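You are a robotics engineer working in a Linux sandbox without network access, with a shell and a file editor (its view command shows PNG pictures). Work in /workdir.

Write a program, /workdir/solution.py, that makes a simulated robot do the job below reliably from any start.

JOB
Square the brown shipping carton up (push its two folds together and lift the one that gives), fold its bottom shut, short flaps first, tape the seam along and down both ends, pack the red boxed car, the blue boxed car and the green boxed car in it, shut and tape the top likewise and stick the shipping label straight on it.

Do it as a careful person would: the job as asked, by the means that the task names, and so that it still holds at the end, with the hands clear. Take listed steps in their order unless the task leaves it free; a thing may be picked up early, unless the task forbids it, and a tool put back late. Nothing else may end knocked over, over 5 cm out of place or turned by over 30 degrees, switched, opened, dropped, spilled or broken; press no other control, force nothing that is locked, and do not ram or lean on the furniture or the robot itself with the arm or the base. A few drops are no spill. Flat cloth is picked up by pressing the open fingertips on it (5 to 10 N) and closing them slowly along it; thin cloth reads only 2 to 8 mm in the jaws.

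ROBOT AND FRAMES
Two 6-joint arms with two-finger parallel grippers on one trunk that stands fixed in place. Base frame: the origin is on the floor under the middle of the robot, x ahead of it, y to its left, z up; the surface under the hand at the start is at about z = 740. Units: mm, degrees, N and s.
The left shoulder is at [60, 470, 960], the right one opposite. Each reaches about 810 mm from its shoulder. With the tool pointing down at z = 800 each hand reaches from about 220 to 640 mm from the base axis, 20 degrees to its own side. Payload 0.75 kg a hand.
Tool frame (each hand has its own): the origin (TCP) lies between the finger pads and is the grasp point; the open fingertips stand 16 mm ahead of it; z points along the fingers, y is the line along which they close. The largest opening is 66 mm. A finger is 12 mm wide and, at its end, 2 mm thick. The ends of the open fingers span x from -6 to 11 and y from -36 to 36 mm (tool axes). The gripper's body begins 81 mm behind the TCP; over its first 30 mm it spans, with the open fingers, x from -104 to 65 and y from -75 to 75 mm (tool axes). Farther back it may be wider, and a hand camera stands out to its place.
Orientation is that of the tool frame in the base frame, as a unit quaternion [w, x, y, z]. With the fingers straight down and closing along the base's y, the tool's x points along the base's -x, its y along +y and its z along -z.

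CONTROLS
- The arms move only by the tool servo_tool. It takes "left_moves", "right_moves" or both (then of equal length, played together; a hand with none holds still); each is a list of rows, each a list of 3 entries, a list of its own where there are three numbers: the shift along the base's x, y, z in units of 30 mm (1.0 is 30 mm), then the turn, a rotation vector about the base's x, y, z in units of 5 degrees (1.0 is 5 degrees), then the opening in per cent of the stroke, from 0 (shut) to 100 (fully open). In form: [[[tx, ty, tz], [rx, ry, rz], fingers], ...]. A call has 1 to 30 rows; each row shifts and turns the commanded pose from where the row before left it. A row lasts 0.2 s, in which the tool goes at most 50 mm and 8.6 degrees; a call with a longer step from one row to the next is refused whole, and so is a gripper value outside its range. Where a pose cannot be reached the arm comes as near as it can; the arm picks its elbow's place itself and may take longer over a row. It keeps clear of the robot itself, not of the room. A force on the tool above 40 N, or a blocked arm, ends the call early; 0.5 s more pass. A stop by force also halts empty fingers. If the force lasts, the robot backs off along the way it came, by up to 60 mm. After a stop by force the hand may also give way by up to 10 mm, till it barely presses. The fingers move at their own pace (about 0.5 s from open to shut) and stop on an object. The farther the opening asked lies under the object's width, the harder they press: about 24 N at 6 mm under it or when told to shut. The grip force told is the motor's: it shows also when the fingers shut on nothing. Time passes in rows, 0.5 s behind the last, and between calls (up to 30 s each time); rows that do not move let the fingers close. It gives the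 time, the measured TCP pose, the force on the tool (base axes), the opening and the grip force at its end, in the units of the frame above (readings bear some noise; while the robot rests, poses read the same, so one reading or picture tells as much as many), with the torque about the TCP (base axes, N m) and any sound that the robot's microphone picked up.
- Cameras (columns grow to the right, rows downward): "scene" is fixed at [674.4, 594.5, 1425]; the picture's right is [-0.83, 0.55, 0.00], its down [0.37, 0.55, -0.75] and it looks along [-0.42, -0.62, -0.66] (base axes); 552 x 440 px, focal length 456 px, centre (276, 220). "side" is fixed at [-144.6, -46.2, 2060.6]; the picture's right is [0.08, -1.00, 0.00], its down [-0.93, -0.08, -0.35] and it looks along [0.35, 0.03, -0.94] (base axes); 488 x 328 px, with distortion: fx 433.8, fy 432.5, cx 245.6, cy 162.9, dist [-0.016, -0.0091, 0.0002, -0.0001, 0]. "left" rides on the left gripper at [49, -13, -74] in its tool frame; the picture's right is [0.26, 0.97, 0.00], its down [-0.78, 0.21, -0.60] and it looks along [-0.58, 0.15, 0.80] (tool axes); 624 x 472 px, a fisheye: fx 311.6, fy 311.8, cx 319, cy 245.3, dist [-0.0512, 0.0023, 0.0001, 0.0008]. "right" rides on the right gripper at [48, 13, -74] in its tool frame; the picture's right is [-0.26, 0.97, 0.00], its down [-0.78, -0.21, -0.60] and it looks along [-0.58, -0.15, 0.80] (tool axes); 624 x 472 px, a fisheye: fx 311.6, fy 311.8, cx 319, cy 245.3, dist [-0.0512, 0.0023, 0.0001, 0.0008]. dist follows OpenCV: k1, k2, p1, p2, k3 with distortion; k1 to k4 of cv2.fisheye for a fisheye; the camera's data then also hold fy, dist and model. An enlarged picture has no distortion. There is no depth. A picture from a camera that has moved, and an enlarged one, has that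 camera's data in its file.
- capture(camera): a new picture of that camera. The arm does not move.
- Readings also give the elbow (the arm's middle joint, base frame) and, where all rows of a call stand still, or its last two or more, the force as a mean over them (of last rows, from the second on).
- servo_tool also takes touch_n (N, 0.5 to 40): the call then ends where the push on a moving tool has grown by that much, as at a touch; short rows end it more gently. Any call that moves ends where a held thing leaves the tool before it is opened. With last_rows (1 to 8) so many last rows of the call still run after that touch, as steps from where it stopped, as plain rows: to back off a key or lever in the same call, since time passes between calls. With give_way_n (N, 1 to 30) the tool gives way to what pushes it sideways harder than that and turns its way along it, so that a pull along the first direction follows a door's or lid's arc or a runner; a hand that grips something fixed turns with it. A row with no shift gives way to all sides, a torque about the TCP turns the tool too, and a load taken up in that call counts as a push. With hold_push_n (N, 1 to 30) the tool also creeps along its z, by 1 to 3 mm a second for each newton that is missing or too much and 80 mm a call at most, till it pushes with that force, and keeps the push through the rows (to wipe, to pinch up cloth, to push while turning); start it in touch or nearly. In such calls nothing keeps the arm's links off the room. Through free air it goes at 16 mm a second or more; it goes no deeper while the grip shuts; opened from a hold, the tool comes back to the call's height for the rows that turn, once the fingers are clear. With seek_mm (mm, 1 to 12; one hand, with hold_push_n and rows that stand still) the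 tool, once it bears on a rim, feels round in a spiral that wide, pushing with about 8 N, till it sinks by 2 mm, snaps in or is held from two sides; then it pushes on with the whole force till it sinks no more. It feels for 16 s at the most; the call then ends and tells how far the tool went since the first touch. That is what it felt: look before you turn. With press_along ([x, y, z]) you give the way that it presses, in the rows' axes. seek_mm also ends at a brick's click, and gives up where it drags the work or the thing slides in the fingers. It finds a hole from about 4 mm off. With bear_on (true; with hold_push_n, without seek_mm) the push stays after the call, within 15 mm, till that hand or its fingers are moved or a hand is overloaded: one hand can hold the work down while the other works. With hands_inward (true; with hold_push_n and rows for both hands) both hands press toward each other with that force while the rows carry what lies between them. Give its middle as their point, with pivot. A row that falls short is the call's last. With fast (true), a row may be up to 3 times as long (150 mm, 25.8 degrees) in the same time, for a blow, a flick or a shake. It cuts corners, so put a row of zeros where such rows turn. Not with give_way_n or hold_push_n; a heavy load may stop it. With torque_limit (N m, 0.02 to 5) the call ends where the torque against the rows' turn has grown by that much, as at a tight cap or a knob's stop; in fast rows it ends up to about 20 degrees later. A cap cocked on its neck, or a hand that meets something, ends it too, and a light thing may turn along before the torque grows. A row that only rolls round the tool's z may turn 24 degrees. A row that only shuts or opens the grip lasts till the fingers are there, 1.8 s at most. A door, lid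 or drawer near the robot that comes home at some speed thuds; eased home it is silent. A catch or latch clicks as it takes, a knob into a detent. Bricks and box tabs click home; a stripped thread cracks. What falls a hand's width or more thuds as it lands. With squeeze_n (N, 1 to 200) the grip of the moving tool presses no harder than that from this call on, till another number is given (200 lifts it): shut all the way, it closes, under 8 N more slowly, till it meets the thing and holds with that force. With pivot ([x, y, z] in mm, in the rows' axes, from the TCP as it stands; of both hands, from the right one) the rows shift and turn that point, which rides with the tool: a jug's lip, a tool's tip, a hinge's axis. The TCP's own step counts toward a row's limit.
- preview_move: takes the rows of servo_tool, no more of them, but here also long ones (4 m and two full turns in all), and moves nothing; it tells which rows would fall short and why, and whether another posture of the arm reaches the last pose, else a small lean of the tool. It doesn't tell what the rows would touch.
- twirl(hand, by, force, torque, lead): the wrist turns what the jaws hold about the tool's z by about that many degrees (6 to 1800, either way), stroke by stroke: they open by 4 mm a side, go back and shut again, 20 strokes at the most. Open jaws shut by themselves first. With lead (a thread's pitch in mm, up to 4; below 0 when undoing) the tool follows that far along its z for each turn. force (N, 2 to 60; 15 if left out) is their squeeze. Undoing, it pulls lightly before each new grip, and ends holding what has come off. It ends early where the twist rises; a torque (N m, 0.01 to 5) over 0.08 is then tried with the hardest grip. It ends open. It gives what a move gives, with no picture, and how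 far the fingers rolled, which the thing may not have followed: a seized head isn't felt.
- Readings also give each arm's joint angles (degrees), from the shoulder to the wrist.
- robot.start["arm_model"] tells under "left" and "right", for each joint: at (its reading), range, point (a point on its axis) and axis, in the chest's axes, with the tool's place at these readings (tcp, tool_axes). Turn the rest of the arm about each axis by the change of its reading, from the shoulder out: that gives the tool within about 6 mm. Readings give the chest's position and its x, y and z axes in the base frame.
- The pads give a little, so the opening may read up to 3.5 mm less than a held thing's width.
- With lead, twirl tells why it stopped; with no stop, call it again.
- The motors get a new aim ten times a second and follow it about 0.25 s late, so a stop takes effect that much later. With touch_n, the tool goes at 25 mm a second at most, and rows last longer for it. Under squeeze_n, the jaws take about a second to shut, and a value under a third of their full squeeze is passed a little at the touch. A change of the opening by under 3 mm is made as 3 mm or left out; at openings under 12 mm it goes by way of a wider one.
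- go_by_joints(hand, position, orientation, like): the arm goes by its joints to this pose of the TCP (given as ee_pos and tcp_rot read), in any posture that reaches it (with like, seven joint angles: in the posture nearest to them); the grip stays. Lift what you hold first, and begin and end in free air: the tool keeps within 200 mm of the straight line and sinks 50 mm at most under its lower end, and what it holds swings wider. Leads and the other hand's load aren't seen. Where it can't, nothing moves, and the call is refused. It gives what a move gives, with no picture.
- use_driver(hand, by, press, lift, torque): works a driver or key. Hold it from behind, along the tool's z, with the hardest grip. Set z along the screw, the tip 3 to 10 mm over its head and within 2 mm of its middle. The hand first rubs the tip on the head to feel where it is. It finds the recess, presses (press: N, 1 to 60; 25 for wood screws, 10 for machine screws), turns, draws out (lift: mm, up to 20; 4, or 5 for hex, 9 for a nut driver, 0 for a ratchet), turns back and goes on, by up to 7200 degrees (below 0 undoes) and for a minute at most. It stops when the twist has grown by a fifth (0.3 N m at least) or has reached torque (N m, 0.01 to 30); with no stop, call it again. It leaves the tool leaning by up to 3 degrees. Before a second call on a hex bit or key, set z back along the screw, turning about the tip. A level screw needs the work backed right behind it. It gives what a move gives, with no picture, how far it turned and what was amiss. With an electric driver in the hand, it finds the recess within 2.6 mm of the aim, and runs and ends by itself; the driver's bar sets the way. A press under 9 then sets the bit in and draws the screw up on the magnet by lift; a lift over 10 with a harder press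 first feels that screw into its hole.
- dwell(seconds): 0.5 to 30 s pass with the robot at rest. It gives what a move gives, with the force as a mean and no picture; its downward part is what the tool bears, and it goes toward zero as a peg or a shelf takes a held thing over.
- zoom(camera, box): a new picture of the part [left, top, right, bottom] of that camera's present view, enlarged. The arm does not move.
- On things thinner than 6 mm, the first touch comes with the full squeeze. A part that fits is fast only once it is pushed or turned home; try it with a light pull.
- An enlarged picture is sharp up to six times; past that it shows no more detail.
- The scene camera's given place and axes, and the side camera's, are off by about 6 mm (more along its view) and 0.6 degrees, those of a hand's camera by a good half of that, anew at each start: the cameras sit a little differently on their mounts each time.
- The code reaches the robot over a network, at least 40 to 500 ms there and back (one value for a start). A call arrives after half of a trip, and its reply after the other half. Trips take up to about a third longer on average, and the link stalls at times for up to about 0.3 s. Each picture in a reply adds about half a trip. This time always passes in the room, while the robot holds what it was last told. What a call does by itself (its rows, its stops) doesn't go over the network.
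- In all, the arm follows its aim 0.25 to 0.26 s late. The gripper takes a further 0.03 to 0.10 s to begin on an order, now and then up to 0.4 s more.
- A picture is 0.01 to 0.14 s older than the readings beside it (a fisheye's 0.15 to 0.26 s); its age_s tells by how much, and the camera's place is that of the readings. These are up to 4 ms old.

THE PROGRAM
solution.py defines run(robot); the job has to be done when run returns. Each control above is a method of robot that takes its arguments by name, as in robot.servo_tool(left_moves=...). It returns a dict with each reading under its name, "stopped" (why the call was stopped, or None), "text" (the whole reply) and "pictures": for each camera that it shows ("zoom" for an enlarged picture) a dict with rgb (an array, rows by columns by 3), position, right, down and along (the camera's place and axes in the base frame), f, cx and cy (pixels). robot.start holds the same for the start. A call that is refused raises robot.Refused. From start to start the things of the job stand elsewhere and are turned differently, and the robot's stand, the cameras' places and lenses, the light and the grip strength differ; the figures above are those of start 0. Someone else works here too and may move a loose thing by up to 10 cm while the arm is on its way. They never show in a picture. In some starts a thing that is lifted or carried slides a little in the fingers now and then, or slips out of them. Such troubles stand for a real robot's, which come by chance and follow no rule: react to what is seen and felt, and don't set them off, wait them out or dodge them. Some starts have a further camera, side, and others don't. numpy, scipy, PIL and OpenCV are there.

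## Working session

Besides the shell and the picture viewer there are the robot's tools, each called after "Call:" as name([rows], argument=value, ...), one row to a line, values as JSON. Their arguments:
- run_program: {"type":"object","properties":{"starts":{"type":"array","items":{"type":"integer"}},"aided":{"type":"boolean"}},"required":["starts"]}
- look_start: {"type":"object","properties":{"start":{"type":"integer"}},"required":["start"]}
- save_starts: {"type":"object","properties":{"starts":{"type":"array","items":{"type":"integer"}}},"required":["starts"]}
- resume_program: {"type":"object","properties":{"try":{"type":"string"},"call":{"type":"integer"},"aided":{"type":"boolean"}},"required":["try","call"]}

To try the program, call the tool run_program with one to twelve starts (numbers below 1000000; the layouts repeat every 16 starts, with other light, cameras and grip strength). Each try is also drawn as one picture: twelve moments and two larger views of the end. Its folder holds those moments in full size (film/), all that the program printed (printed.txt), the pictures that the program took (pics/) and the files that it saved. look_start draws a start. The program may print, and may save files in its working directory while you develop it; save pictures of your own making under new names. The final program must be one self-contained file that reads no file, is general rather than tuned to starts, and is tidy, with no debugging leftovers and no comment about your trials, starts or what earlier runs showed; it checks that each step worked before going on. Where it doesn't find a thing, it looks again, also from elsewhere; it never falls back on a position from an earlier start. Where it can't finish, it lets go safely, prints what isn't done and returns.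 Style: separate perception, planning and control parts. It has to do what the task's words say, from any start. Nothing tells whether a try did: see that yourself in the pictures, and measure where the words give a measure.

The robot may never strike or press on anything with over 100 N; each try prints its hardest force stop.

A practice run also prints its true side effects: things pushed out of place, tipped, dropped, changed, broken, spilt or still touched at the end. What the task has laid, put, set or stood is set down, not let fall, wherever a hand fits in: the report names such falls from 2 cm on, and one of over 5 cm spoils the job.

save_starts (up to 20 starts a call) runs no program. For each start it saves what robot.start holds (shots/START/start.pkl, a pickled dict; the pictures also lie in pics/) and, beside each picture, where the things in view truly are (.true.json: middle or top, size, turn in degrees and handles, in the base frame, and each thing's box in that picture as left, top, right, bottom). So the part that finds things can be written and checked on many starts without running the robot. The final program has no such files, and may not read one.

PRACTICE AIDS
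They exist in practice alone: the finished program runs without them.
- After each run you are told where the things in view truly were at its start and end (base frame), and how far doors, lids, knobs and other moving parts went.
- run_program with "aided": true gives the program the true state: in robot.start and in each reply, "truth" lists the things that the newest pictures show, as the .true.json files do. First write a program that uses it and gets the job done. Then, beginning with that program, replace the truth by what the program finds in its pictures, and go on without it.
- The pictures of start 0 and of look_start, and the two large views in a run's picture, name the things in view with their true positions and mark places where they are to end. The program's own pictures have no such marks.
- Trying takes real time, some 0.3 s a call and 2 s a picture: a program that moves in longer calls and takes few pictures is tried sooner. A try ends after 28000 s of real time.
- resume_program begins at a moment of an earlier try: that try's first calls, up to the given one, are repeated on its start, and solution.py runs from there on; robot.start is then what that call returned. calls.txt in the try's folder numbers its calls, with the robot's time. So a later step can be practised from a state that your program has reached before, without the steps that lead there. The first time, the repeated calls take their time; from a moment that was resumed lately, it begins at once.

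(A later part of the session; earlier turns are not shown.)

```bash
cd /workdir && cat src/h_plan.py
```

```text
# ---------------------------------------------------------------- planning: steps and obstacles

# A step: where each hand goes, the force with which it then pushes, and the speed.
Step = namedtuple("Step", "hands pushes speed", defaults=[None, 40.0])
# A grip: the tool before a thing, at it, and once the pads have set the thing square to them; all in the thing's frame.
Grip = namedtuple("Grip", "before at level")
CAMERA_EDGE, TIP_MIDDLE, BACK_EDGE = vec(9, 0, 17), vec(3.2, 0, 17), vec(-2.5, 0, 17)
SLACK = {side: np.zeros(3) for side in SIDES}


def reaching(point, R, nose=TIP_MIDDLE):
    """The tool pose with these axes that has its nose at a point."""
    return Pose(point - R @ nose, R)


def track(steps, side):
    return [step.hands[side] for step in steps if side in step.hands]


def one_hand(side, poses, push=None, speed=60.0):
    return [Step({side: pose}, None if push is None else {side: push}, speed) for pose in poses]


def taking_steps(side, place, grip):
    """Up to a thing, round it and up with it."""
    return one_hand(side, [place @ grip.before, place @ grip.at, (place @ grip.level).shifted(0, 0, 100)])


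def setting_steps(side, place, grip):
    pose = place @ grip.level
    return one_hand(side, [pose.shifted(0, 0, 100), pose], speed=40)


def choose(options, rate, enough=20.0):
    """Of (option, cost) pairs, the option whose least rating, less its cost, is greatest; and that rating."""
    def worth(rating):
        return min(rating, 2 * rating - 6)

    best, most = (None, -np.inf), -80.0
    for option, cost in sorted(options, key=lambda pair: pair[1]):
        least, ratings = enough, iter(rate(option))
        while worth(least) - cost > most:
            rating = next(ratings, None)
            if rating is None:
                best, most = (option, least), worth(least) - cost
            else:
                least = min(least, rating)
    return best


def stations(xs, ys, yaws, height, usual=None):
    """Level frames to choose from, with a cost for straying from the usual one, or from the first."""
    frames = [Pose((x, y, TABLE + height), rot_z(yaw)) for x in xs for y in ys for yaw in yaws]
    return [(frame, vec(*frame.gap(usual or frames[0])) @ (1 / 25, 1 / 6)) for frame in frames]


def between(start, goal, count):
    return [start.toward(goal, share) for share in np.linspace(0, 1, count)]


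def facing(carton, direction):
    """The same carton, with the seam counted from the end that suits a direction."""
    if carton.rim.x @ direction >= 0:
        return carton
    return carton._replace(rim=carton.rim @ Pose(R=rot_z(180)), flaps=np.roll(carton.flaps, 2))


def with_flaps(carton, long, angle):
    return carton._replace(flaps=np.where(np.arange(4) % 2 == long, angle, carton.flaps))


def carton_box(carton):
    """A block round the carton and its flaps."""
    angles = np.radians(carton.flaps)
    out = 74 * np.maximum(-np.sin(angles), 0) + np.tile(sheared(HALF_WALLS @ np.eye(2, 3), abs(carton.skew))[:2] + 1.5, 2)
    return Box.between(carton.rim, (-out[2], -out[3], -carton.depth), (out[0], out[1], 3 + 71 * np.cos(angles).max()))


def car_boxes(car):
    return {"box": Box(car, CAR)}


def gun_boxes(gun):
    return {"handle": Box.between(gun, (-157, -11, 0), (-20, 11, 45)),
            "roll": Box.between(gun, (-20, -30, 0), (88, 79, 58)),
            "nose": Box.between(gun, (80, -50, 0), (152, 15, 58))}


def feeder_boxes(label):
    return {"body": Box.between(label, (-60, -36, -75), (60, 84, 0)),
            "label": Box.between(label, (-38, -57, -2), (38, -36, 0))}


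def leaflet_boxes(leaflet):
    board = leaflet.turned(leaflet.x, -np.degrees(np.arctan2(*LEAFLET_TOP[1:])))
    return {"board": Box.between(board, (-215, -5, -40), (215, 110, 300)),
            "foot": Box.between(leaflet, (-215, 10, 0), (215, 200, 30))}


def dragging_steps(start, goal, spot, lean):
    """Both hands press on a level face, at a spot and opposite it, and drag the face's frame to a goal."""
    spots = {side: SIDE[side] * spot for side in SIDES}
    path = [facing_hands(frame.at(spots["left"]), frame.at(spots["right"]), lean, BACK_EDGE)
            for frame in between(start, goal, 4)]
    ways = {side: goal.at(spots[side]) - start.at(spots[side]) for side in SIDES}
    pressing = {side: -5 * EZ for side in SIDES}
    dragging = {side: 4 * way / max(np.linalg.norm(way), 15) - 5 * EZ for side, way in ways.items()}
    above = [{side: pose.shifted(0, 0, 45) for side, pose in hands.items()} for hands in (path[0], path[-1])]
    return [Step(above[0], SLACK), Step(path[0], SLACK), Step(path[0], pressing), Step(path[0], dragging),
            *[Step(hands, dragging) for hands in path[1:]], Step(path[-1], pressing), Step(path[-1], SLACK), Step(above[1])]


# ---------------------------------------------------------------- planning: squaring

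ON_FOLD, FOLD_LEAN, FINGER_WIDTH, STRADDLE = -15.0, 16.0, 11.5, 24.0
FLAT_TO_MIDDLE = Pose((SHORT / 2, 0, 9))
FLAT_SPOTS = [vec(120, 0, 0), vec(90, 0, 0), vec(105, -40, 0), vec(105, 40, 0)]
# The walls' angle, the force along the diagonal, and the left hand's lean.
GIVING = [(8, 15, 19), (16, 14.5, 22), (25, 12, 22), (35, 8, 22)]
OPENING = [(45, 6, 22), (60, 4.6, 26), (75, 3.8, 31), (90, 3.3, 36), (70, 1.8, 31), (50, 0, 22)]
# How far folded card springs back (degrees), and the moment at which the four folds yield (N mm).
SPRINGBACK, YIELDING = 44.0, 400.0
RAISINGS = [((side, dip, slant), dip / 4 + slant / 10) for side in SIDES for dip in (35, 45, 55) for slant in (10, 25)]


def facing_hands(left, right, lean, nose=CAMERA_EDGE):
    """Both hands at two points, leaning away from each other."""
    across = unit((right - left) * vec(1, 1, 0))
    return {side: reaching(point, axes_zx(turn(np.cross(EZ, across), SIDE[side] * lean) @ -EZ, -SIDE[side] * across), nose)
            for side, point in zip(SIDES, (left, right))}


def outer_folds(flat, angle, gap=0.0, lean=FOLD_LEAN):
    """Where the fingertips meet the two folds of the lying carton; the left ones just clear the table."""
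    return (flat.at(-LONG / 2 - gap, ON_FOLD, FINGER_WIDTH * heading(lean)[1]),
            flat.at(vec(LONG / 2 + gap, ON_FOLD, 3) + SHORT * rot_y(-angle)[:, 0]))


def beside_folds(flat, angle, gap, lift=0.0):
    return facing_hands(*np.add(outer_folds(flat, angle, gap), lift * EZ), FOLD_LEAN)


def pushing_folds(flat, strokes):
    """Push the two folds together and lift the right one, which gives."""
    steps = []
    for angle, force, lean in strokes:
        left, right = outer_folds(flat, angle, 0, lean)
        hands = {**facing_hands(left, right, lean), "right": facing_hands(left, right, FOLD_LEAN)["right"]}
        push = force * unit(right - left)
        steps.append(Step(hands, {"left": (push @ flat.x) * flat.x - force / 5 * EZ, "right": 0.5 * EZ - push}, 30))
    return steps


def feeling_steps(flat):
    """Come down beside the flat carton's folds till the fingertips bear on the table."""
    over, near, on = (beside_folds(flat, 0, 6, lift) for lift in (50, 25, 0))
    return [Step(over), Step(near), Step(on, None, 30), Step(on, {side: -6 * EZ for side in SIDES})]


def opening_steps(flat, angle, place):
    """Come to the folds and make them give; slide the carton to a place, open it wide, and come away."""
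    return ([Step(beside_folds(flat, angle, 6), SLACK), Step(beside_folds(flat, angle, -2), None, 15)]
            + pushing_folds(flat, [(angle, 11, FOLD_LEAN)] + [stroke for stroke in GIVING if stroke[0] > angle]),
            pushing_folds(place, OPENING) + [Step(beside_folds(place, 45, 12, lift), SLACK) for lift in (8, 60)])


def lifted(steps, lifts):
    return [step._replace(hands={side: pose.shifted(0, 0, lifts[side]) for side, pose in step.hands.items()})
            for step in steps]


def wall_frame(tube, number):
    """A frame in the middle of a flap's crease, x along the crease and z up the flap."""
    along = sheared(heading(90 * number + 90), tube.skew)
    return tube.rim @ Pose(sheared(CREASES[number] * vec(1, 1, 0), tube.skew), axes_zx(EZ, along))


def tipped(tube, tip):
    """The lying carton, tipped up over its far edge."""
    edge = tube.rim.at(sheared(vec(0, -HALF_WALLS[1], -RIM_ON_FLAPS), tube.skew))
    return tube._replace(rim=tube.rim.turned(tube.rim.x, -tip, about=edge))


def raising_steps(tube, place, side, dip, slant):
    """A dipping hand hooks the lying carton's upper flap and lifts; it pinches the flap and hangs the carton upright."""
    pinch = reaching(vec(45, 0, 42), axes_zx(rot_y(-SIDE[side] * slant) @ -EZ, -SIDE[side] * EX))
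    hooking = [wall_frame(tipped(tube, tip), 1) @ pinch.shifted(0, -20, 0).turned(EX, askew, about=74 * EZ)
               for tip, askew in ((0, dip), (6, dip - 12), (16, dip / 2), (32, 0))]
    first, last = (wall_frame(each, 1) @ pinch for each in (tipped(tube, 32), tube._replace(rim=place)))
    carrying = [first.toward(last, share).shifted(0, 0, lift) for share, lift in ((0, 0), (0.2, 45), (0.6, 60), (1, 30), (1, 0))]
    return (one_hand(side, [hooking[0].advanced(-50)] + hooking, speed=40),
            one_hand(side, carrying + [last.advanced(-50)]))


def bending_steps(tube, past):
    """Both hands straddle the sharp corners of the standing carton; they bend it past square, and come away."""
    start, middle = 90 - abs(tube.skew), tube.rim.at(0, 0, -20)
    diagonal = unit(tube.rim.R @ sheared(vec(LONG, np.copysign(SHORT, tube.skew), 0) / 2, tube.skew))

    def step(angle, strain, gap=0.0):
        span = np.linalg.norm(LONG * EX + SHORT * heading(angle))
        sine, cosine = heading(90 - angle / 2)[:2]
        half = diagonal * (span / 2 + (3.8 - STRADDLE / 2 * cosine) / sine + gap)
        push = diagonal * np.clip(strain / SPRINGBACK, 0, 1) * YIELDING * span / (LONG * SHORT * heading(angle)[1])
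        return Step(facing_hands(middle - half, middle + half, 52), {"left": push, "right": -push}, 45)

    return ([step(start, 0, 45), step(start, 0)],
            [step(angle, angle - start) for angle in np.linspace(start, 90 + past, 7)[1:]]
            + [step(90 + share * past, share * past) for share in (0.6, 0.3, 0)] + [step(90, 0, 45)])


def squared(tube):
    """The standing carton once it has been bent square along its longer diagonal."""
    corner = vec(LONG, np.copysign(SHORT, tube.skew), 0) / 2
    return tube._replace(rim=tube.rim.turned(EZ, yaw_of(sheared(corner, tube.skew)) - yaw_of(corner)), skew=0.0)


# ---------------------------------------------------------------- planning: flaps

class Flap:
    """One flap, by its crease and the level direction that leads out of the carton there."""

    def __init__(self, rim, number):
        self.out, self.crease = rim.R @ heading(90 * number), rim.at(CREASES[number])
        self.along = np.cross(EZ, self.out)

    def inward(self, angle):
        """The direction in which the flap is pushed shut."""
        return turn(self.along, -angle) @ -self.out

    def face(self, angle, radius):
        """A point on the outer face."""
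        return self.crease + turn(self.along, -angle) @ EZ * radius - 1.9 * self.inward(angle)

    def hand(self, angle, radius, lean, camera_out=False):
        """The pose in which a hand that leans outward has its fingertips on the flap."""
        R = axes_zx(turn(self.along, lean) @ -EZ, (EZ - self.out) * (-1 if camera_out else 1))
        rocked = 5.8 * abs(np.sin(np.radians(90 - angle - lean)))
        return reaching(self.face(angle, radius), rot_z(20) @ R if camera_out else R).advanced(-rocked)


def folding_steps(rim, long, strokes, speed=40.0):
    """Both hands fold two facing flaps; a stroke is an angle, a radius, the hands' lean and a force."""
    flaps = {"left": Flap(rim, 1 if long else 2), "right": Flap(rim, 3 if long else 0)}
    return [Step({side: flap.hand(angle, radius, lean, long and side == "right") for side, flap in flaps.items()},
                 {side: force * flap.inward(angle) for side, flap in flaps.items()}, speed)
            for angle, radius, lean, force in strokes]


def short_flap_steps(rim, angle=0.0):
    """Fold the short flaps well past shut, so that they stay down; and come away."""
    away = folding_steps(rim, False, [(100, 31, 29, 4), (50, 40, 29, 0)], 60)
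    away.append(Step({side: pose.advanced(-70) for side, pose in away[-1].hands.items()}, SLACK, 120))
    return folding_steps(rim, False, [(angle - 16, 55, 80, 0), (angle, 55, 80, 0), (8, 55, 76, 5), (20, 55, 66, 5),
                                      (40, 53, 48, 5), (65, 46, 32, 5.5), (92, 33, 29, 7.5), (114, 30, 29, 9),
                                      (138, 29, 28, 11)]), away


def long_flap_steps(rim, angle=0.0):
    """Bring the long flaps to where they bear on the short ones; shut them from there; and come away."""
    away = folding_steps(rim, True, [(50, 55, 50, 0), (25, 70, 50, 0)], 60)
    away.append(Step({side: pose.advanced(-40) for side, pose in away[-1].hands.items()}, SLACK, 100))
    return (folding_steps(rim, True, [(angle - 18, 60, 80, 0), (angle, 60, 80, 0), (angle / 2 + 2, 60, 80, 4),
                                      (8, 60, 78, 5), (17, 60, 72, 7), (21, 60, 70, 11), (24, 60, 70, 14)], 20),
            folding_steps(rim, True, [(35, 60, 58, 8), (50, 58, 52, 7), (70, 55, 50, 7), (90, 50, 50, 8)], 30), away)


def spreading_steps(rim):
    """Bend both long flaps outward from inside."""
    flaps = {"left": Flap(rim, 1), "right": Flap(rim, 3)}
    return [Step({side: reaching(flap.face(angle, radius) + (3.8 + gap) * flap.inward(angle),
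                                 axes_zx(turn(flap.along, lean) @ -EZ, -flap.out), BACK_EDGE)
                  for side, flap in flaps.items()},
                 {side: -force * flap.inward(angle) for side, flap in flaps.items()})
            for angle, radius, lean, gap, force in ((0, 92, 14, 20, 0), (0, 58, 14, 20, 0), (8, 58, 14, 0, 0),
                                                    (0, 58, 14, 0, 5), (-20, 58, 16, 0, 6), (-45, 58, 25, 0, 6),
                                                    (-15, 60, 14, 12, 0), (-10, 100, 14, 10, 0))]


FLAP_PINCHES = [((lean, camera), abs(lean - 12) / 6) for lean in (0, 12, 24) for camera in (1, -1)]


def sliding_steps(carton, goal, lean, camera):
    """The right hand pinches the near long flap and slides the carton to a goal, from and to free air."""
    flap, angle = Flap(carton.rim @ Pose(sheared(CREASES[3], carton.skew) - CREASES[3]), 3), carton.flaps[3]
    up = turn(flap.along, -angle) @ EZ
    grip = reaching(flap.crease + up * 48, axes_zx(turn(flap.inward(angle), lean) @ -up, camera * carton.rim.x))
    path = [rim @ carton.rim.inv() @ grip for rim in between(carton.rim, goal, 5)]
    return one_hand("right", [grip.advanced(-50)] + path + [path[-1].advanced(-50)])


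# ---------------------------------------------------------------- planning: turning the carton over
#
# The body is a frame in the middle between the walls, x along the seam and z toward the end that is still open.

BODY_CORNERS = np.array([(x, y, z) for x in (-HALF_WALLS[0], HALF_WALLS[0]) for y in (-HALF_WALLS[1], HALF_WALLS[1])
                         for z in (-55.2, 126.4)])


def set_on_table(body, height=0.0):
    return body.shifted(0, 0, TABLE + height - body.at(BODY_CORNERS)[:, 2].min())


def open_carton(body):
    return Carton(body @ BODY_TO_RIM, RIM_ON_BOTTOM, np.zeros(4))


def quarter_turn(body, goal, spot, last_lean):
    """Both hands press the long walls at one spot and roll the carton over by a right angle."""
    camera, steps = goal.R.T @ -EZ, []
    rolling = [(share, 20, 0, 8, 70) for share in np.linspace(0, 1, 7)]
    for share, height, gap, force, speed in [(0, 0, 25, 0, 40), (0, 0, 0, 0, 40), (0, 0, 0, 8, 40), *rolling,
                                             (1, -2, 0, 7, 30), (1, -2, 0, 0, 30), (1, 5, 25, 0, 40)]:
        R = body.toward(goal, share).R
        carried = set_on_table(Pose((1 - share) * body.at(spot) + share * goal.at(spot) - R @ spot, R), height)
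        lean, hands, pushes = last_lean * max(0.0, 4 * share - 3), {}, {}
        for side in SIDES:
            inward = SIDE[side] * np.sign(body.y[1]) * carried.y
            hands[side] = reaching(carried.at(spot) - inward * (HALF_WALLS[1] + gap + 0.1 * lean),
                                   axes_zx(turn(np.cross(EZ, inward), lean) @ inward, R @ camera))
            pushes[side] = force * inward + 0.6 * EZ * (height > 10)
        steps.append(Step(hands, pushes, speed))
    return steps


def turning_over(body, station, sense):
    """The body on its side and on its bottom at the station, each with the spot that is pressed and the lean."""
    axis = station.y * np.sign(station.y @ body.y)
    down = np.column_stack([np.cross(axis, -EZ), axis, -EZ])
    lying, upright = (set_on_table(Pose(station.p, turn(station.y, sense * angle) @ down)) for angle in (90, 180))
    along = 45 * np.sign(lying.x[2])
    return (lying, vec(along, 0, -21), 0), (upright, vec(along, 0, 37), 12)


# ---------------------------------------------------------------- planning: taping

ROLLER, ROLLER_RADIUS, PINCH = vec(138, -37, 29), 12.5, vec(-41, 0, 20)
ON_WALL, ON_TOP = HALF_WALLS[0] + ROLLER_RADIUS, 1.9 + ROLLER_RADIUS
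GUN_BALLS = np.concatenate([
    Box.between(Pose(), (-157, -11, 14), (-27, 11, 44)).balls(), Box.between(Pose(), (-5, -15, 0), (75, 65, 58)).balls(30),
    [(*(vec(34, 25, z) + 39 * heading(a)), 15) for a in range(0, 360, 30) for z in (14, 44)],
    [(x, y, z, r) for x, y, r in ((138, -37, 12.5), (126, -15, 10), (103, -5, 14)) for z in (10, 29, 48)]])
GUN_GRIP = reaching(vec(-35, 0, 13), axes_zx(rot_y(-35) @ -EZ, EX))
# Once lifted, the gun's nose sinks between the pads.
HANGING_GUN = GUN_GRIP.inv() @ Pose(PINCH, rot_y(19)) @ Pose(-PINCH)
GUN_OPENING = 50
GUN_GRIPS = [(Grip(at.shifted(turn(EX, roll) @ EZ * 60), at, GUN_GRIP), abs(roll) / 1.5)
             for roll in (0, -9, 9, -18, 18, -27, 27)
             for at in [GUN_GRIP.turned(EX, roll, vec(0, 0, 25)).shifted(0, 0, max(0, abs(roll) - 18) / 3)]]


def gun_steps(rim, held, strokes, left=None):
    """A stroke gives the roller's place along the seam and over the rim, the gun's slope, and the push."""
    steps = []
    for along, height, slope, ahead, up in strokes:
        R = axes_zx(-rim.y, turn(rim.y, slope) @ rim.x)
        gun = Pose(rim.at(along, 0, height) - R @ ROLLER, R)
        pushes = {"right": up * EZ - ahead * rim.x, **({} if left is None else {"left": left})}
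        steps.append(Step({"right": gun @ held.inv()}, pushes, 25))
    return steps


BEFORE_WALL = [(140, -10, 97, 0, 0), (132, -46, 99, 0, 0)]
UP_WALL = [(ON_WALL, -46, 99, 7, 0), (ON_WALL, -25, 96, 7, 2), (ON_WALL, -4, 93, 7, 2), (ON_WALL, -1, 92, 2.5, 2)]
ONTO_TOP = [(ON_WALL, 0, 90, 2.5, 2), (115, 10, 88, 2, 2), (110, 18, 86, 2, 2), (93, 18, 84, 2, 1),
            (93, ON_TOP, 82, 1.5, -9), (45, ON_TOP, 78, 1.5, -10), (45, ON_TOP, 78, 0.5, -10)]
ALONG_TOP = [(-20, ON_TOP, 56, 1.2, -10)]
TO_THE_EDGE = [(-82, ON_TOP, 45, 1, -9), (-100, ON_TOP, 42, 1, -5), (-112, 11, 40, 1, -4), (-122, 2, 38, 1, -3),
               (-124, -8, 37, 1, -2)]
DOWN_WALL = [(-ON_WALL, -8, 37, -7, -2), (-ON_WALL, -40, 37, -7, -2)]
TEAR_OFF = [(-121, -40, 40, 0, 0), (-150, -15, 47, 0, 0), (-160, 25, 62, 0, 0), (-166, 62, 68, 0, 0)]
WHOLE_STROKE = BEFORE_WALL + UP_WALL + ONTO_TOP + ALONG_TOP + TO_THE_EDGE + DOWN_WALL + TEAR_OFF


def over_both_flaps(rim, height, along=-55.0, across=0.0, lean=18.0):
    """The left hand, fingertips spread across the seam."""
    return reaching(rim.at(along, across, height), axes_zx(turn(rim.y, -lean) @ -EZ, -rim.x))


def behind_the_gun(rim, height):
    """The left hand, shut, on the far flap beside the tape."""
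    return reaching(rim.at(50, 55, height), axes_zx(turn(rim.R @ heading(210), 22) @ -EZ, -rim.y))


# ---------------------------------------------------------------- planning: packing
#
# A car's frame lies in the middle of its box, x along it. The hand takes it by one end and leans over the other,
# which keeps the hand's body between the flaps.

FLOOR = TABLE + 7.6
BERTHS = ((61.0, 31.0), (-61.0, -31.0), (0.0, 0.0))


def car_grips(holds, rolls):
    """Grips from either end; a hold is a place along the car and the hand's lean along it."""
    grips = []
    for end, (along, lean), roll in product((0, 180), holds, rolls):
        level = Pose(R=rot_z(end)) @ reaching(vec(along, 0, CAR[2] / 2 - 19), axes_zx(rot_y(lean) @ -EZ, EX))
        at = level.turned(EX, roll, about=10 * EZ)
        grips.append((Grip(at.advanced(-60), at, level), abs(roll) / 1.5 + abs(lean) / 15))
    return grips


PACKING_GRIPS = car_grips([(-38, 28)], (0, -12, 12))
SHIFTING_GRIPS = car_grips([(0, 0), (10, 25), (-10, -25), (35, 45), (-35, -40)], (0, -18, 18))


def berth(rim, size, number, height):
    """Where a car is let go: across the carton, and at its ends rolled so that the hand leans to the middle."""
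    along, roll = BERTHS[number]
    R = turn(rim.y, -roll) @ rim.R @ rot_z(90)
    return Pose(vec(*rim.at(along, 0, 0)[:2], FLOOR + height + np.abs(R[2]) @ size / 2), R)


def packing_steps(carton, size, number, held):
    """Over the carton, inside it, and down; the last car stops short so that the fingers open above the others."""
    rim = facing(carton, heading(45)).rim
    return one_hand("left", [berth(rim, size, number, height) @ held.inv() for height in (195, 70, 9 * (number == 2))])


# ---------------------------------------------------------------- planning: the label

LABEL_BALLS = Box.between(Pose(), (-38, -57, -24), (38, 57, 2)).balls()
LABEL_PINCH, LABEL_DROOP, LABEL_ACROSS = vec(0, -43, 0), 14.0, -31.0
TOP_SPOTS = [vec(72, -48, 0), vec(82, -20, 0)]
DABS = (-30, -48, -12, 4, 20, 35, 49)


def label_hand(pitch, slant, camera):
    """The hand at the label's free end, dipping by pitch and turned by slant in the plane of its pads."""
    plane = turn(EX, -pitch)
    return reaching(LABEL_PINCH, axes_zy(plane @ heading(90 - slant), -camera * plane[:, 2]))


def label_grips(slant, camera):
    poses = {pitch: label_hand(pitch, slant, camera) for pitch in (33, 27, 37, 41, 46)}
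    return [(Grip(pose.shifted(0, -32, 0), pose, pose), abs(pitch - 33) / 4) for pitch, pose in poses.items()]


def drooping(label):
    return label @ Pose(LABEL_PINCH, turn(EX, -LABEL_DROOP)) @ Pose(-LABEL_PINCH)


def label_seat(rim):
    """Where the label goes: lengthwise on one long flap, between the seam and the edge."""
    return rim @ Pose((0, LABEL_ACROSS, 2.2), rot_z(90))


def laying_steps(seat, held, pitch=17.0):
    """The hanging far edge touches first; the hand then sinks and draws back, which unrolls the label."""
    touch, poses = 100 * np.sin(np.radians(pitch + LABEL_DROOP)), []
    for height in (touch + 45, touch + 12, 0.8 * touch, 0.5 * touch, 12):
        pinch = seat.at(0, 57 - np.sqrt(100 ** 2 - min(height, touch) ** 2), height)
        R = turn(seat.x, -pitch) @ seat.R
        poses.append(Pose(pinch - R @ LABEL_PINCH, R) @ held.inv())
    return one_hand("right", poses, speed=30)


def leaving_steps(seat, hand):
    """Draw the open fingers off the label's end."""
    away = hand.shifted(-43 * seat.y)
    return one_hand("right", [away], speed=25) + one_hand("right", [away.shifted(0, 0, 50)])


def on_label(rim, along, height):
    return over_both_flaps(rim, 2.2 + height, along, LABEL_ACROSS, 25.0)


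def dabbing_steps(rim, along):
    """The left hand presses the label down at one place, and lifts."""
    above, on = on_label(rim, along, 18), on_label(rim, along, 0)
    return one_hand("left", [above, on], np.zeros(3), 50) + one_hand("left", [on], -8 * EZ) + one_hand("left", [above], np.zeros(3))
```

```bash
cd /workdir && cat src/k_ctrl.py
```

```text
# ---------------------------------------------------------------- control

ROW_SECONDS = 0.2
STROKE = 66.0
NOTHING = np.zeros((0, 4))


class Trouble(Exception):
    """A step did not come off."""


class Arm:
    """One arm: where it truly is (pose), where it is meant to be (aim) and what it was told (sent).

    Its joints sag under gravity and stick within a dead band, so orders lead the aim by both."""

    SAG = vec(0.13, 0.143, 0.167, 0.58, 0.58, 0.58)
    GIVE = vec(0.68, 0.2, 0.19, 1.15, 0.45, 1.5)
    STICK = vec(0.14, 0.28, 0.26, 0.15, 0.15, 0.15)
    STICK_UNDER_LOAD = vec(0, 0.06, 0.03, 0.1, 0.1, 0.1)

    def __init__(self, side):
        self.side = side
        self.errors = ArmErrors(side)
        self.sent = None
        self.grip = STROKE
        self.hold()

    def read(self, reply):
        key = self.side + "_"
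        self.reading = Pose(reply[key + "ee_pos"], from_quat(reply[key + "tcp_rot"]))
        self.joints = np.array(reply[key + "joint angles"], float)[[0, 1, 3, 4, 5, 6]]
        self.force = np.array(reply.get(key + "mean force", reply[key + "ft_force"]), float)
        self.opening = float(reply[key + "opening"])
        if self.sent is None:
            self.give_in()

    @property
    def pose(self):
        return self.errors.tool(self.joints) @ arm_chain(self.side, self.joints)[2].inv() @ self.reading

    @property
    def tip(self):
        return self.pose.at(self.nose)

    def lag(self):
        """From where the nose is to where it is meant to be."""
        return self.aim.at(self.nose) - self.tip

    def hand(self, opening=None):
        """Balls that make up the hand and what it holds."""
        opening = max(self.grip, self.opening) if opening is None else opening
        return np.concatenate([hand_balls(self.side, opening), self.burden])

    def hold(self, balls=NOTHING, load=None, nose=TIP_MIDDLE):
        """Note what the hand holds: its balls, its mass and middle, and the point that does the pushing."""
        self.burden, self.load, self.nose = balls, load, nose

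    def balls(self):
        return arm_balls(self.side, self.posture, self.errors, self.hand())

    def give_in(self):
        """Take the present place as the aim, as the robot does after a stop."""
        self.sent, self.aim, self.posture = self.reading, self.pose, self.joints
        self.lean, self.trim, self.push = np.zeros(6), np.zeros(6), np.zeros(3)

    def recalibrate(self, errors):
        self.errors, self.aim = errors, errors.tool(self.posture)

    def order(self, aim, push):
        """Take on a new aim and a force to push with there; returns the pose to ask for."""
        joints = self.errors.joints(aim, self.posture)
        if joints is None:
            raise Trouble(f"the {self.side} arm cannot reach {aim.p.round()}")
        own, lever = own_weight(self.side, joints), levers(self.side, joints, self.nose)
        borne = -lever @ push
        if self.load:
            borne += levers(self.side, joints, self.load[1])[:, 2] * -9.81 * self.load[0]
        bracing = self.GIVE * (lever @ (push - self.push))
        self.lean = np.clip(self.lean + (joints - self.posture + bracing) / 0.1, -1, 1)
        self.trim = self.trim * np.exp(-np.abs(joints - self.posture).max() / 25)
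        self.aim, self.posture, self.push = aim, joints, push
        stick = self.STICK + self.STICK_UNDER_LOAD * np.abs(own + borne)
        return arm_chain(self.side, joints + self.lean * stick - self.SAG * own - self.GIVE * borne + self.trim)[2]

    def compliance(self):
        """How far (mm) the nose gives for each newton, as a matrix."""
        lever = levers(self.side, self.posture, self.nose)
        return lever.T @ (np.radians(self.GIVE)[:, None] * lever) * 1000

    def felt(self):
        """The force with which the nose pushes, from how the joints are deflected."""
        miss = self.posture - self.errors.joints(self.pose, self.posture)
        doubt = self.STICK + self.STICK_UNDER_LOAD * np.abs(own_weight(self.side, self.posture))
        bends = levers(self.side, self.posture, self.nose) * (self.GIVE / doubt)[:, None]
        return self.push + np.linalg.solve(bends.T @ bends + np.eye(3) / 400, bends.T @ (miss / doubt))

    def row(self, aim, push):
        """The row of servo_tool that heads for an aim."""
        order = self.order(aim, push)
        shift, spun = order.p - self.sent.p, to_rotvec(order.R @ self.sent.R.T)
        shift *= min(1.0, 49.0 / max(np.linalg.norm(shift), 1e-9))
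        spun *= min(1.0, 8.5 / max(np.linalg.norm(spun), 1e-9))
        self.sent = moved_camera(self.sent, np.append(shift, spun))
        return [np.round(shift / 30, 6).tolist(), np.round(spun / 5, 6).tolist(), self.grip / STROKE * 100]

    def correct(self):
        """Lead each joint further toward its aim by what it now falls short."""
        miss = np.clip(self.posture - self.errors.joints(self.pose, self.posture), -2, 2)
        astray = np.abs(miss) > 0.08
        self.trim = self.trim + np.where(astray & (self.lean * np.sign(miss) > 0.5), miss, 0)
        self.lean = np.where(astray, np.sign(miss), self.lean)


class Rig:
    """The robot's controls, in terms of true poses."""

    def __init__(self, robot):
        self.robot = robot
        self.arms = {side: Arm(side) for side in SIDES}
        self.left, self.right = self.arms["left"], self.arms["right"]
        self.table_tints = {}
        self.things = {}
        self.sounds = ""
        self.note(robot.start)

    def note(self, reply):
        self.sounds += "".join(line for line in reply.get("text", "").splitlines() if line.startswith("heard"))
        for arm in self.arms.values():
            arm.read(reply)
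        return reply

    def steps(self, paths, speed, spin):
        """One aim per row for each hand, through its waypoints, the hands keeping step."""
        aims = {side: [self.arms[side].aim] for side in paths}
        for leg in range(max(len(path) for path in paths.values())):
            ends = {side: path[min(leg, len(path) - 1)] for side, path in paths.items()}
            gaps = [aims[side][-1].gap(end) for side, end in ends.items()]
            count = max(1, int(np.ceil(max(max(mm / speed, deg / spin) for mm, deg in gaps) / ROW_SECONDS)))
            for side, end in ends.items():
                start = aims[side][-1]
                aims[side] += [start.toward(end, (k + 1) / count) for k in range(count)]
        return {side: poses[1:] for side, poses in aims.items()}

    def move(self, paths=None, grips=None, pushes=None, speed=180.0, spin=35.0, rest=0, **options):
        """Straight moves through waypoints, openings in mm, pushes in N; returns why they were stopped, or None."""
        paths = {side: [path] if isinstance(path, Pose) else list(path) for side, path in (paths or {}).items()}
        for side, grip in (grips or {}).items():
            self.arms[side].grip = float(np.clip(grip, 0, STROKE))
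            paths.setdefault(side, [self.arms[side].aim])
        for side in pushes or {}:
            paths.setdefault(side, [self.arms[side].aim] * 3)
        return self.play(self.steps(paths, speed, spin), rest, pushes, **options)

    def play(self, aims, rest=0, pushes=None, **options):
        """Send one row for each aim; each hand's push changes evenly on the way."""
        plans = {}
        for side, poses in aims.items():
            now = self.arms[side].push
            plan = list(zip(poses, np.linspace(now, (pushes or {}).get(side, now), len(poses) + 1)[1:]))
            plans[side] = plan + plan[-1:] * rest
        for first in range(0, len(next(iter(plans.values()))), 30):
            rows = {side + "_moves": [self.arms[side].row(aim, push) for aim, push in plan[first:first + 30]]
                    for side, plan in plans.items()}
            stopped = self.note(self.robot.servo_tool(**rows, **options))["stopped"]
            if stopped:
                for side in aims:
                    self.arms[side].give_in()
                return stopped
        return None

    def perform(self, steps, lag=30.0):
        """Run steps one by one; a stop, or a hand that stays far behind its aim, is trouble.

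        Open fingers hold nothing, so it is no trouble where the robot stops because a thing has left them."""
        for step in steps:
            loose = all(arm.grip > 10 and not len(arm.burden) for arm in map(self.arms.get, step.hands))
            for _ in range(4):
                stopped = self.move(step.hands, pushes=step.pushes, speed=step.speed, spin=22, rest=1)
                if not (stopped and loose and "left the tool" in stopped):
                    break
            if stopped:
                raise Trouble(stopped)
            if any(np.linalg.norm(self.arms[side].lag()) > lag for side in step.hands):
                raise Trouble("a hand strayed from its way")

    def grip(self, side, opening):
        """Work the fingers; returns the opening that they come to."""
        self.move(grips={side: opening}, rest=3)
        return self.arms[side].opening

    def dwell(self, seconds):
        self.note(self.robot.dwell(seconds=seconds))

    def settle(self, *sides, within=1.5):
        """Trim out what is left between aim and place, in free air."""
        for _ in range(3):
            astray = [arm for arm in map(self.arms.get, sides) if max(arm.aim.gap(arm.pose)) > within]
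            if not astray:
                return
            for arm in astray:
                arm.correct()
            self.play({arm.side: [arm.aim] for arm in astray}, rest=1)

    def back_off(self, *sides, by=45.0):
        """End all pushing and draw hands back, against their fingers' direction and a little upward."""
        self.move({side: self.arms[side].pose for side in sides}, pushes={side: np.zeros(3) for side in sides}, rest=1)
        ways = {side: [arm.aim.shifted(by * way) for way in (0.4 * EZ - arm.aim.z, 0.7 * EZ - 0.4 * arm.aim.z, EZ)
                       if self.room(side).follow([arm.aim.shifted(by * way)], arm.posture)]
                for side, arm in self.arms.items() if side in sides}
        if any(ways.values()):
            self.move({side: way[0] for side, way in ways.items() if way}, speed=70, rest=1)

    def room(self, side, without=(), hand=None, alone=False):
        """What an arm has to keep clear of, leaving out the things whose names begin as given."""
        arm, other = self.arms[side], self.arms[SIDES[side == "left"]]
        boxes = {name: box for name, box in {**FIXTURES, **self.things}.items() if not name.startswith(tuple(without))}
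        return Room(side, arm.errors, arm.hand() if hand is None else hand, boxes, None if alone else other.balls())

    def best_posture(self, side, poses, without=(), hand=None):
        return self.room(side, without, hand, alone=True).best_posture(poses, self.arms[side].posture)

    def ease(self, steps, grips, without=("carton",)):
        """The room (mm) that each hand, empty and so far open, has on these steps."""
        for side, grip in grips.items():
            yield self.best_posture(side, track(steps, side), without, hand_balls(side, grip))[1]

    def clearance(self, boxes, without):
        """The least distance from these blocks to other things."""
        return self.room("left", ("table", *without)).block_gaps(np.concatenate([box.balls(26) for box in boxes])).min()

    def begin(self, steps, grips, without=("carton",), pace=1.0):
        """Bring each hand to the start of the steps, in the posture from which it follows them best."""
        postures = {side: self.best_posture(side, track(steps, side), without, self.arms[side].hand(grip))[0]
                    for side, grip in grips.items()}
        if any(posture is None for posture in postures.values()):
            raise Trouble("it is out of reach")
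        for number, side in enumerate(grips):
            if number == 0:
                self.make_way(side, postures[side])
            self.go(side, postures[side], grips[side], pace)
        self.settle(*grips)

    def make_way(self, side, posture):
        """Park the other arm if it is idle and stands where this one is to go."""
        other = self.arms[SIDES[side == "left"]]
        if not other.push.any() and not len(other.burden) and self.room(side).gaps(posture)[-1] < 45:
            self.park(other.side)

    def park(self, *sides):
        for side in sides:
            self.go(side, rest_joints(side))

    def go(self, side, posture, grip=None, pace=1.0):
        """Take an arm round all known things to a posture."""
        arm = self.arms[side]
        if np.abs(posture - arm.posture).max() < 0.05 and grip in (None, arm.grip):
            return
        route = self.room(side, hand=arm.hand(max(grip or 0, arm.grip, arm.opening))).route(arm.posture, posture)
        if route is None:
            raise Trouble(f"the {side} arm finds no way")
        arm.grip = arm.grip if grip is None else grip
        stopped = self.travel(side, route, pace)
        if not stopped and np.linalg.norm(arm.lag()) > 20:
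            stopped = self.swing(side, posture)
        if stopped:
            raise Trouble(f"the {side} arm was stopped on its way: {stopped}")

    def travel(self, side, route, pace=1.0):
        """Move by the joints through postures; where the wrist is nearly straight, rows won't do."""
        arm, postures = self.arms[side], []
        arm.trim = np.zeros(6)
        route = [arm.posture] + list(np.reshape(route, (-1, 6)))
        for a, b in zip(route, route[1:]):
            probes = [arm.errors.tool(q) for q in np.linspace(a, b, 9)]
            mm, deg = 8 * np.max([p.gap(q) for p, q in zip(probes, probes[1:])], axis=0)
            count = int(max(mm / 215, deg / 38, np.abs(b - a).max() / 46) / pace / ROW_SECONDS) + 1
            postures += list(np.linspace(a, b, count + 1)[1:])
        while postures:
            bent = [q[4] * np.sign(arm.posture[4]) > WRIST_BENT for q in postures]
            count = bent.index(False) if False in bent else len(bent)
            rows, postures = [arm.errors.tool(q) for q in postures[:count]], postures[count:]
            stopped = rows and self.play({side: rows}, 0 if postures else 2, {side: np.zeros(3)})
            if postures and not stopped:
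                beyond = [k for k, q in enumerate(postures) if abs(q[4]) > WRIST_BENT] or [len(postures) - 1]
                for count in beyond[:9:2]:
                    stopped = self.swing(side, postures[count])
                    if stopped != "refused":
                        break
                postures = postures[min(count + 1, len(postures) - 1):] if abs(arm.posture[4]) > WRIST_BENT else []
            if stopped:
                return stopped
        return None

    def swing(self, side, joints):
        """Go to a posture by the joints."""
        arm, pose = self.arms[side], arm_chain(side, joints)[2]
        try:
            stopped = self.note(self.robot.go_by_joints(
                hand=side, position=pose.p.tolist(), orientation=to_quat(pose.R),
                like=np.insert(joints, 2, 0.0).tolist()))["stopped"]
        except self.robot.Refused:
            return "refused"
        arm.give_in()
        if not stopped:
            arm.sent, arm.aim, arm.posture = pose, arm.errors.tool(joints), joints
        return stopped

    def view(self, camera, picture):
        """A picture with the camera's true pose, its colour cast and what the robot itself hides of it."""
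        view = View(picture)
        view.camera = camera
        if camera in self.arms:
            arm = self.arms[camera]
            view.joints = nearest_joints(camera, arm.reading, arm.joints)
            view.mount = arm.reading.inv() @ view.pose
            view.pose = arm.errors.camera(view)
        view = view.without(np.concatenate([arm_balls(side, arm.joints, arm.errors, hand_balls(side, arm.opening))
                                            for side, arm in self.arms.items()]))
        if camera not in self.table_tints:
            self.table_tints[camera] = table_tint(view)
        view.table_tint = self.table_tints[camera]
        return view

    def look(self, camera):
        return self.view(camera, self.robot.capture(camera=camera)["pictures"][camera])
```

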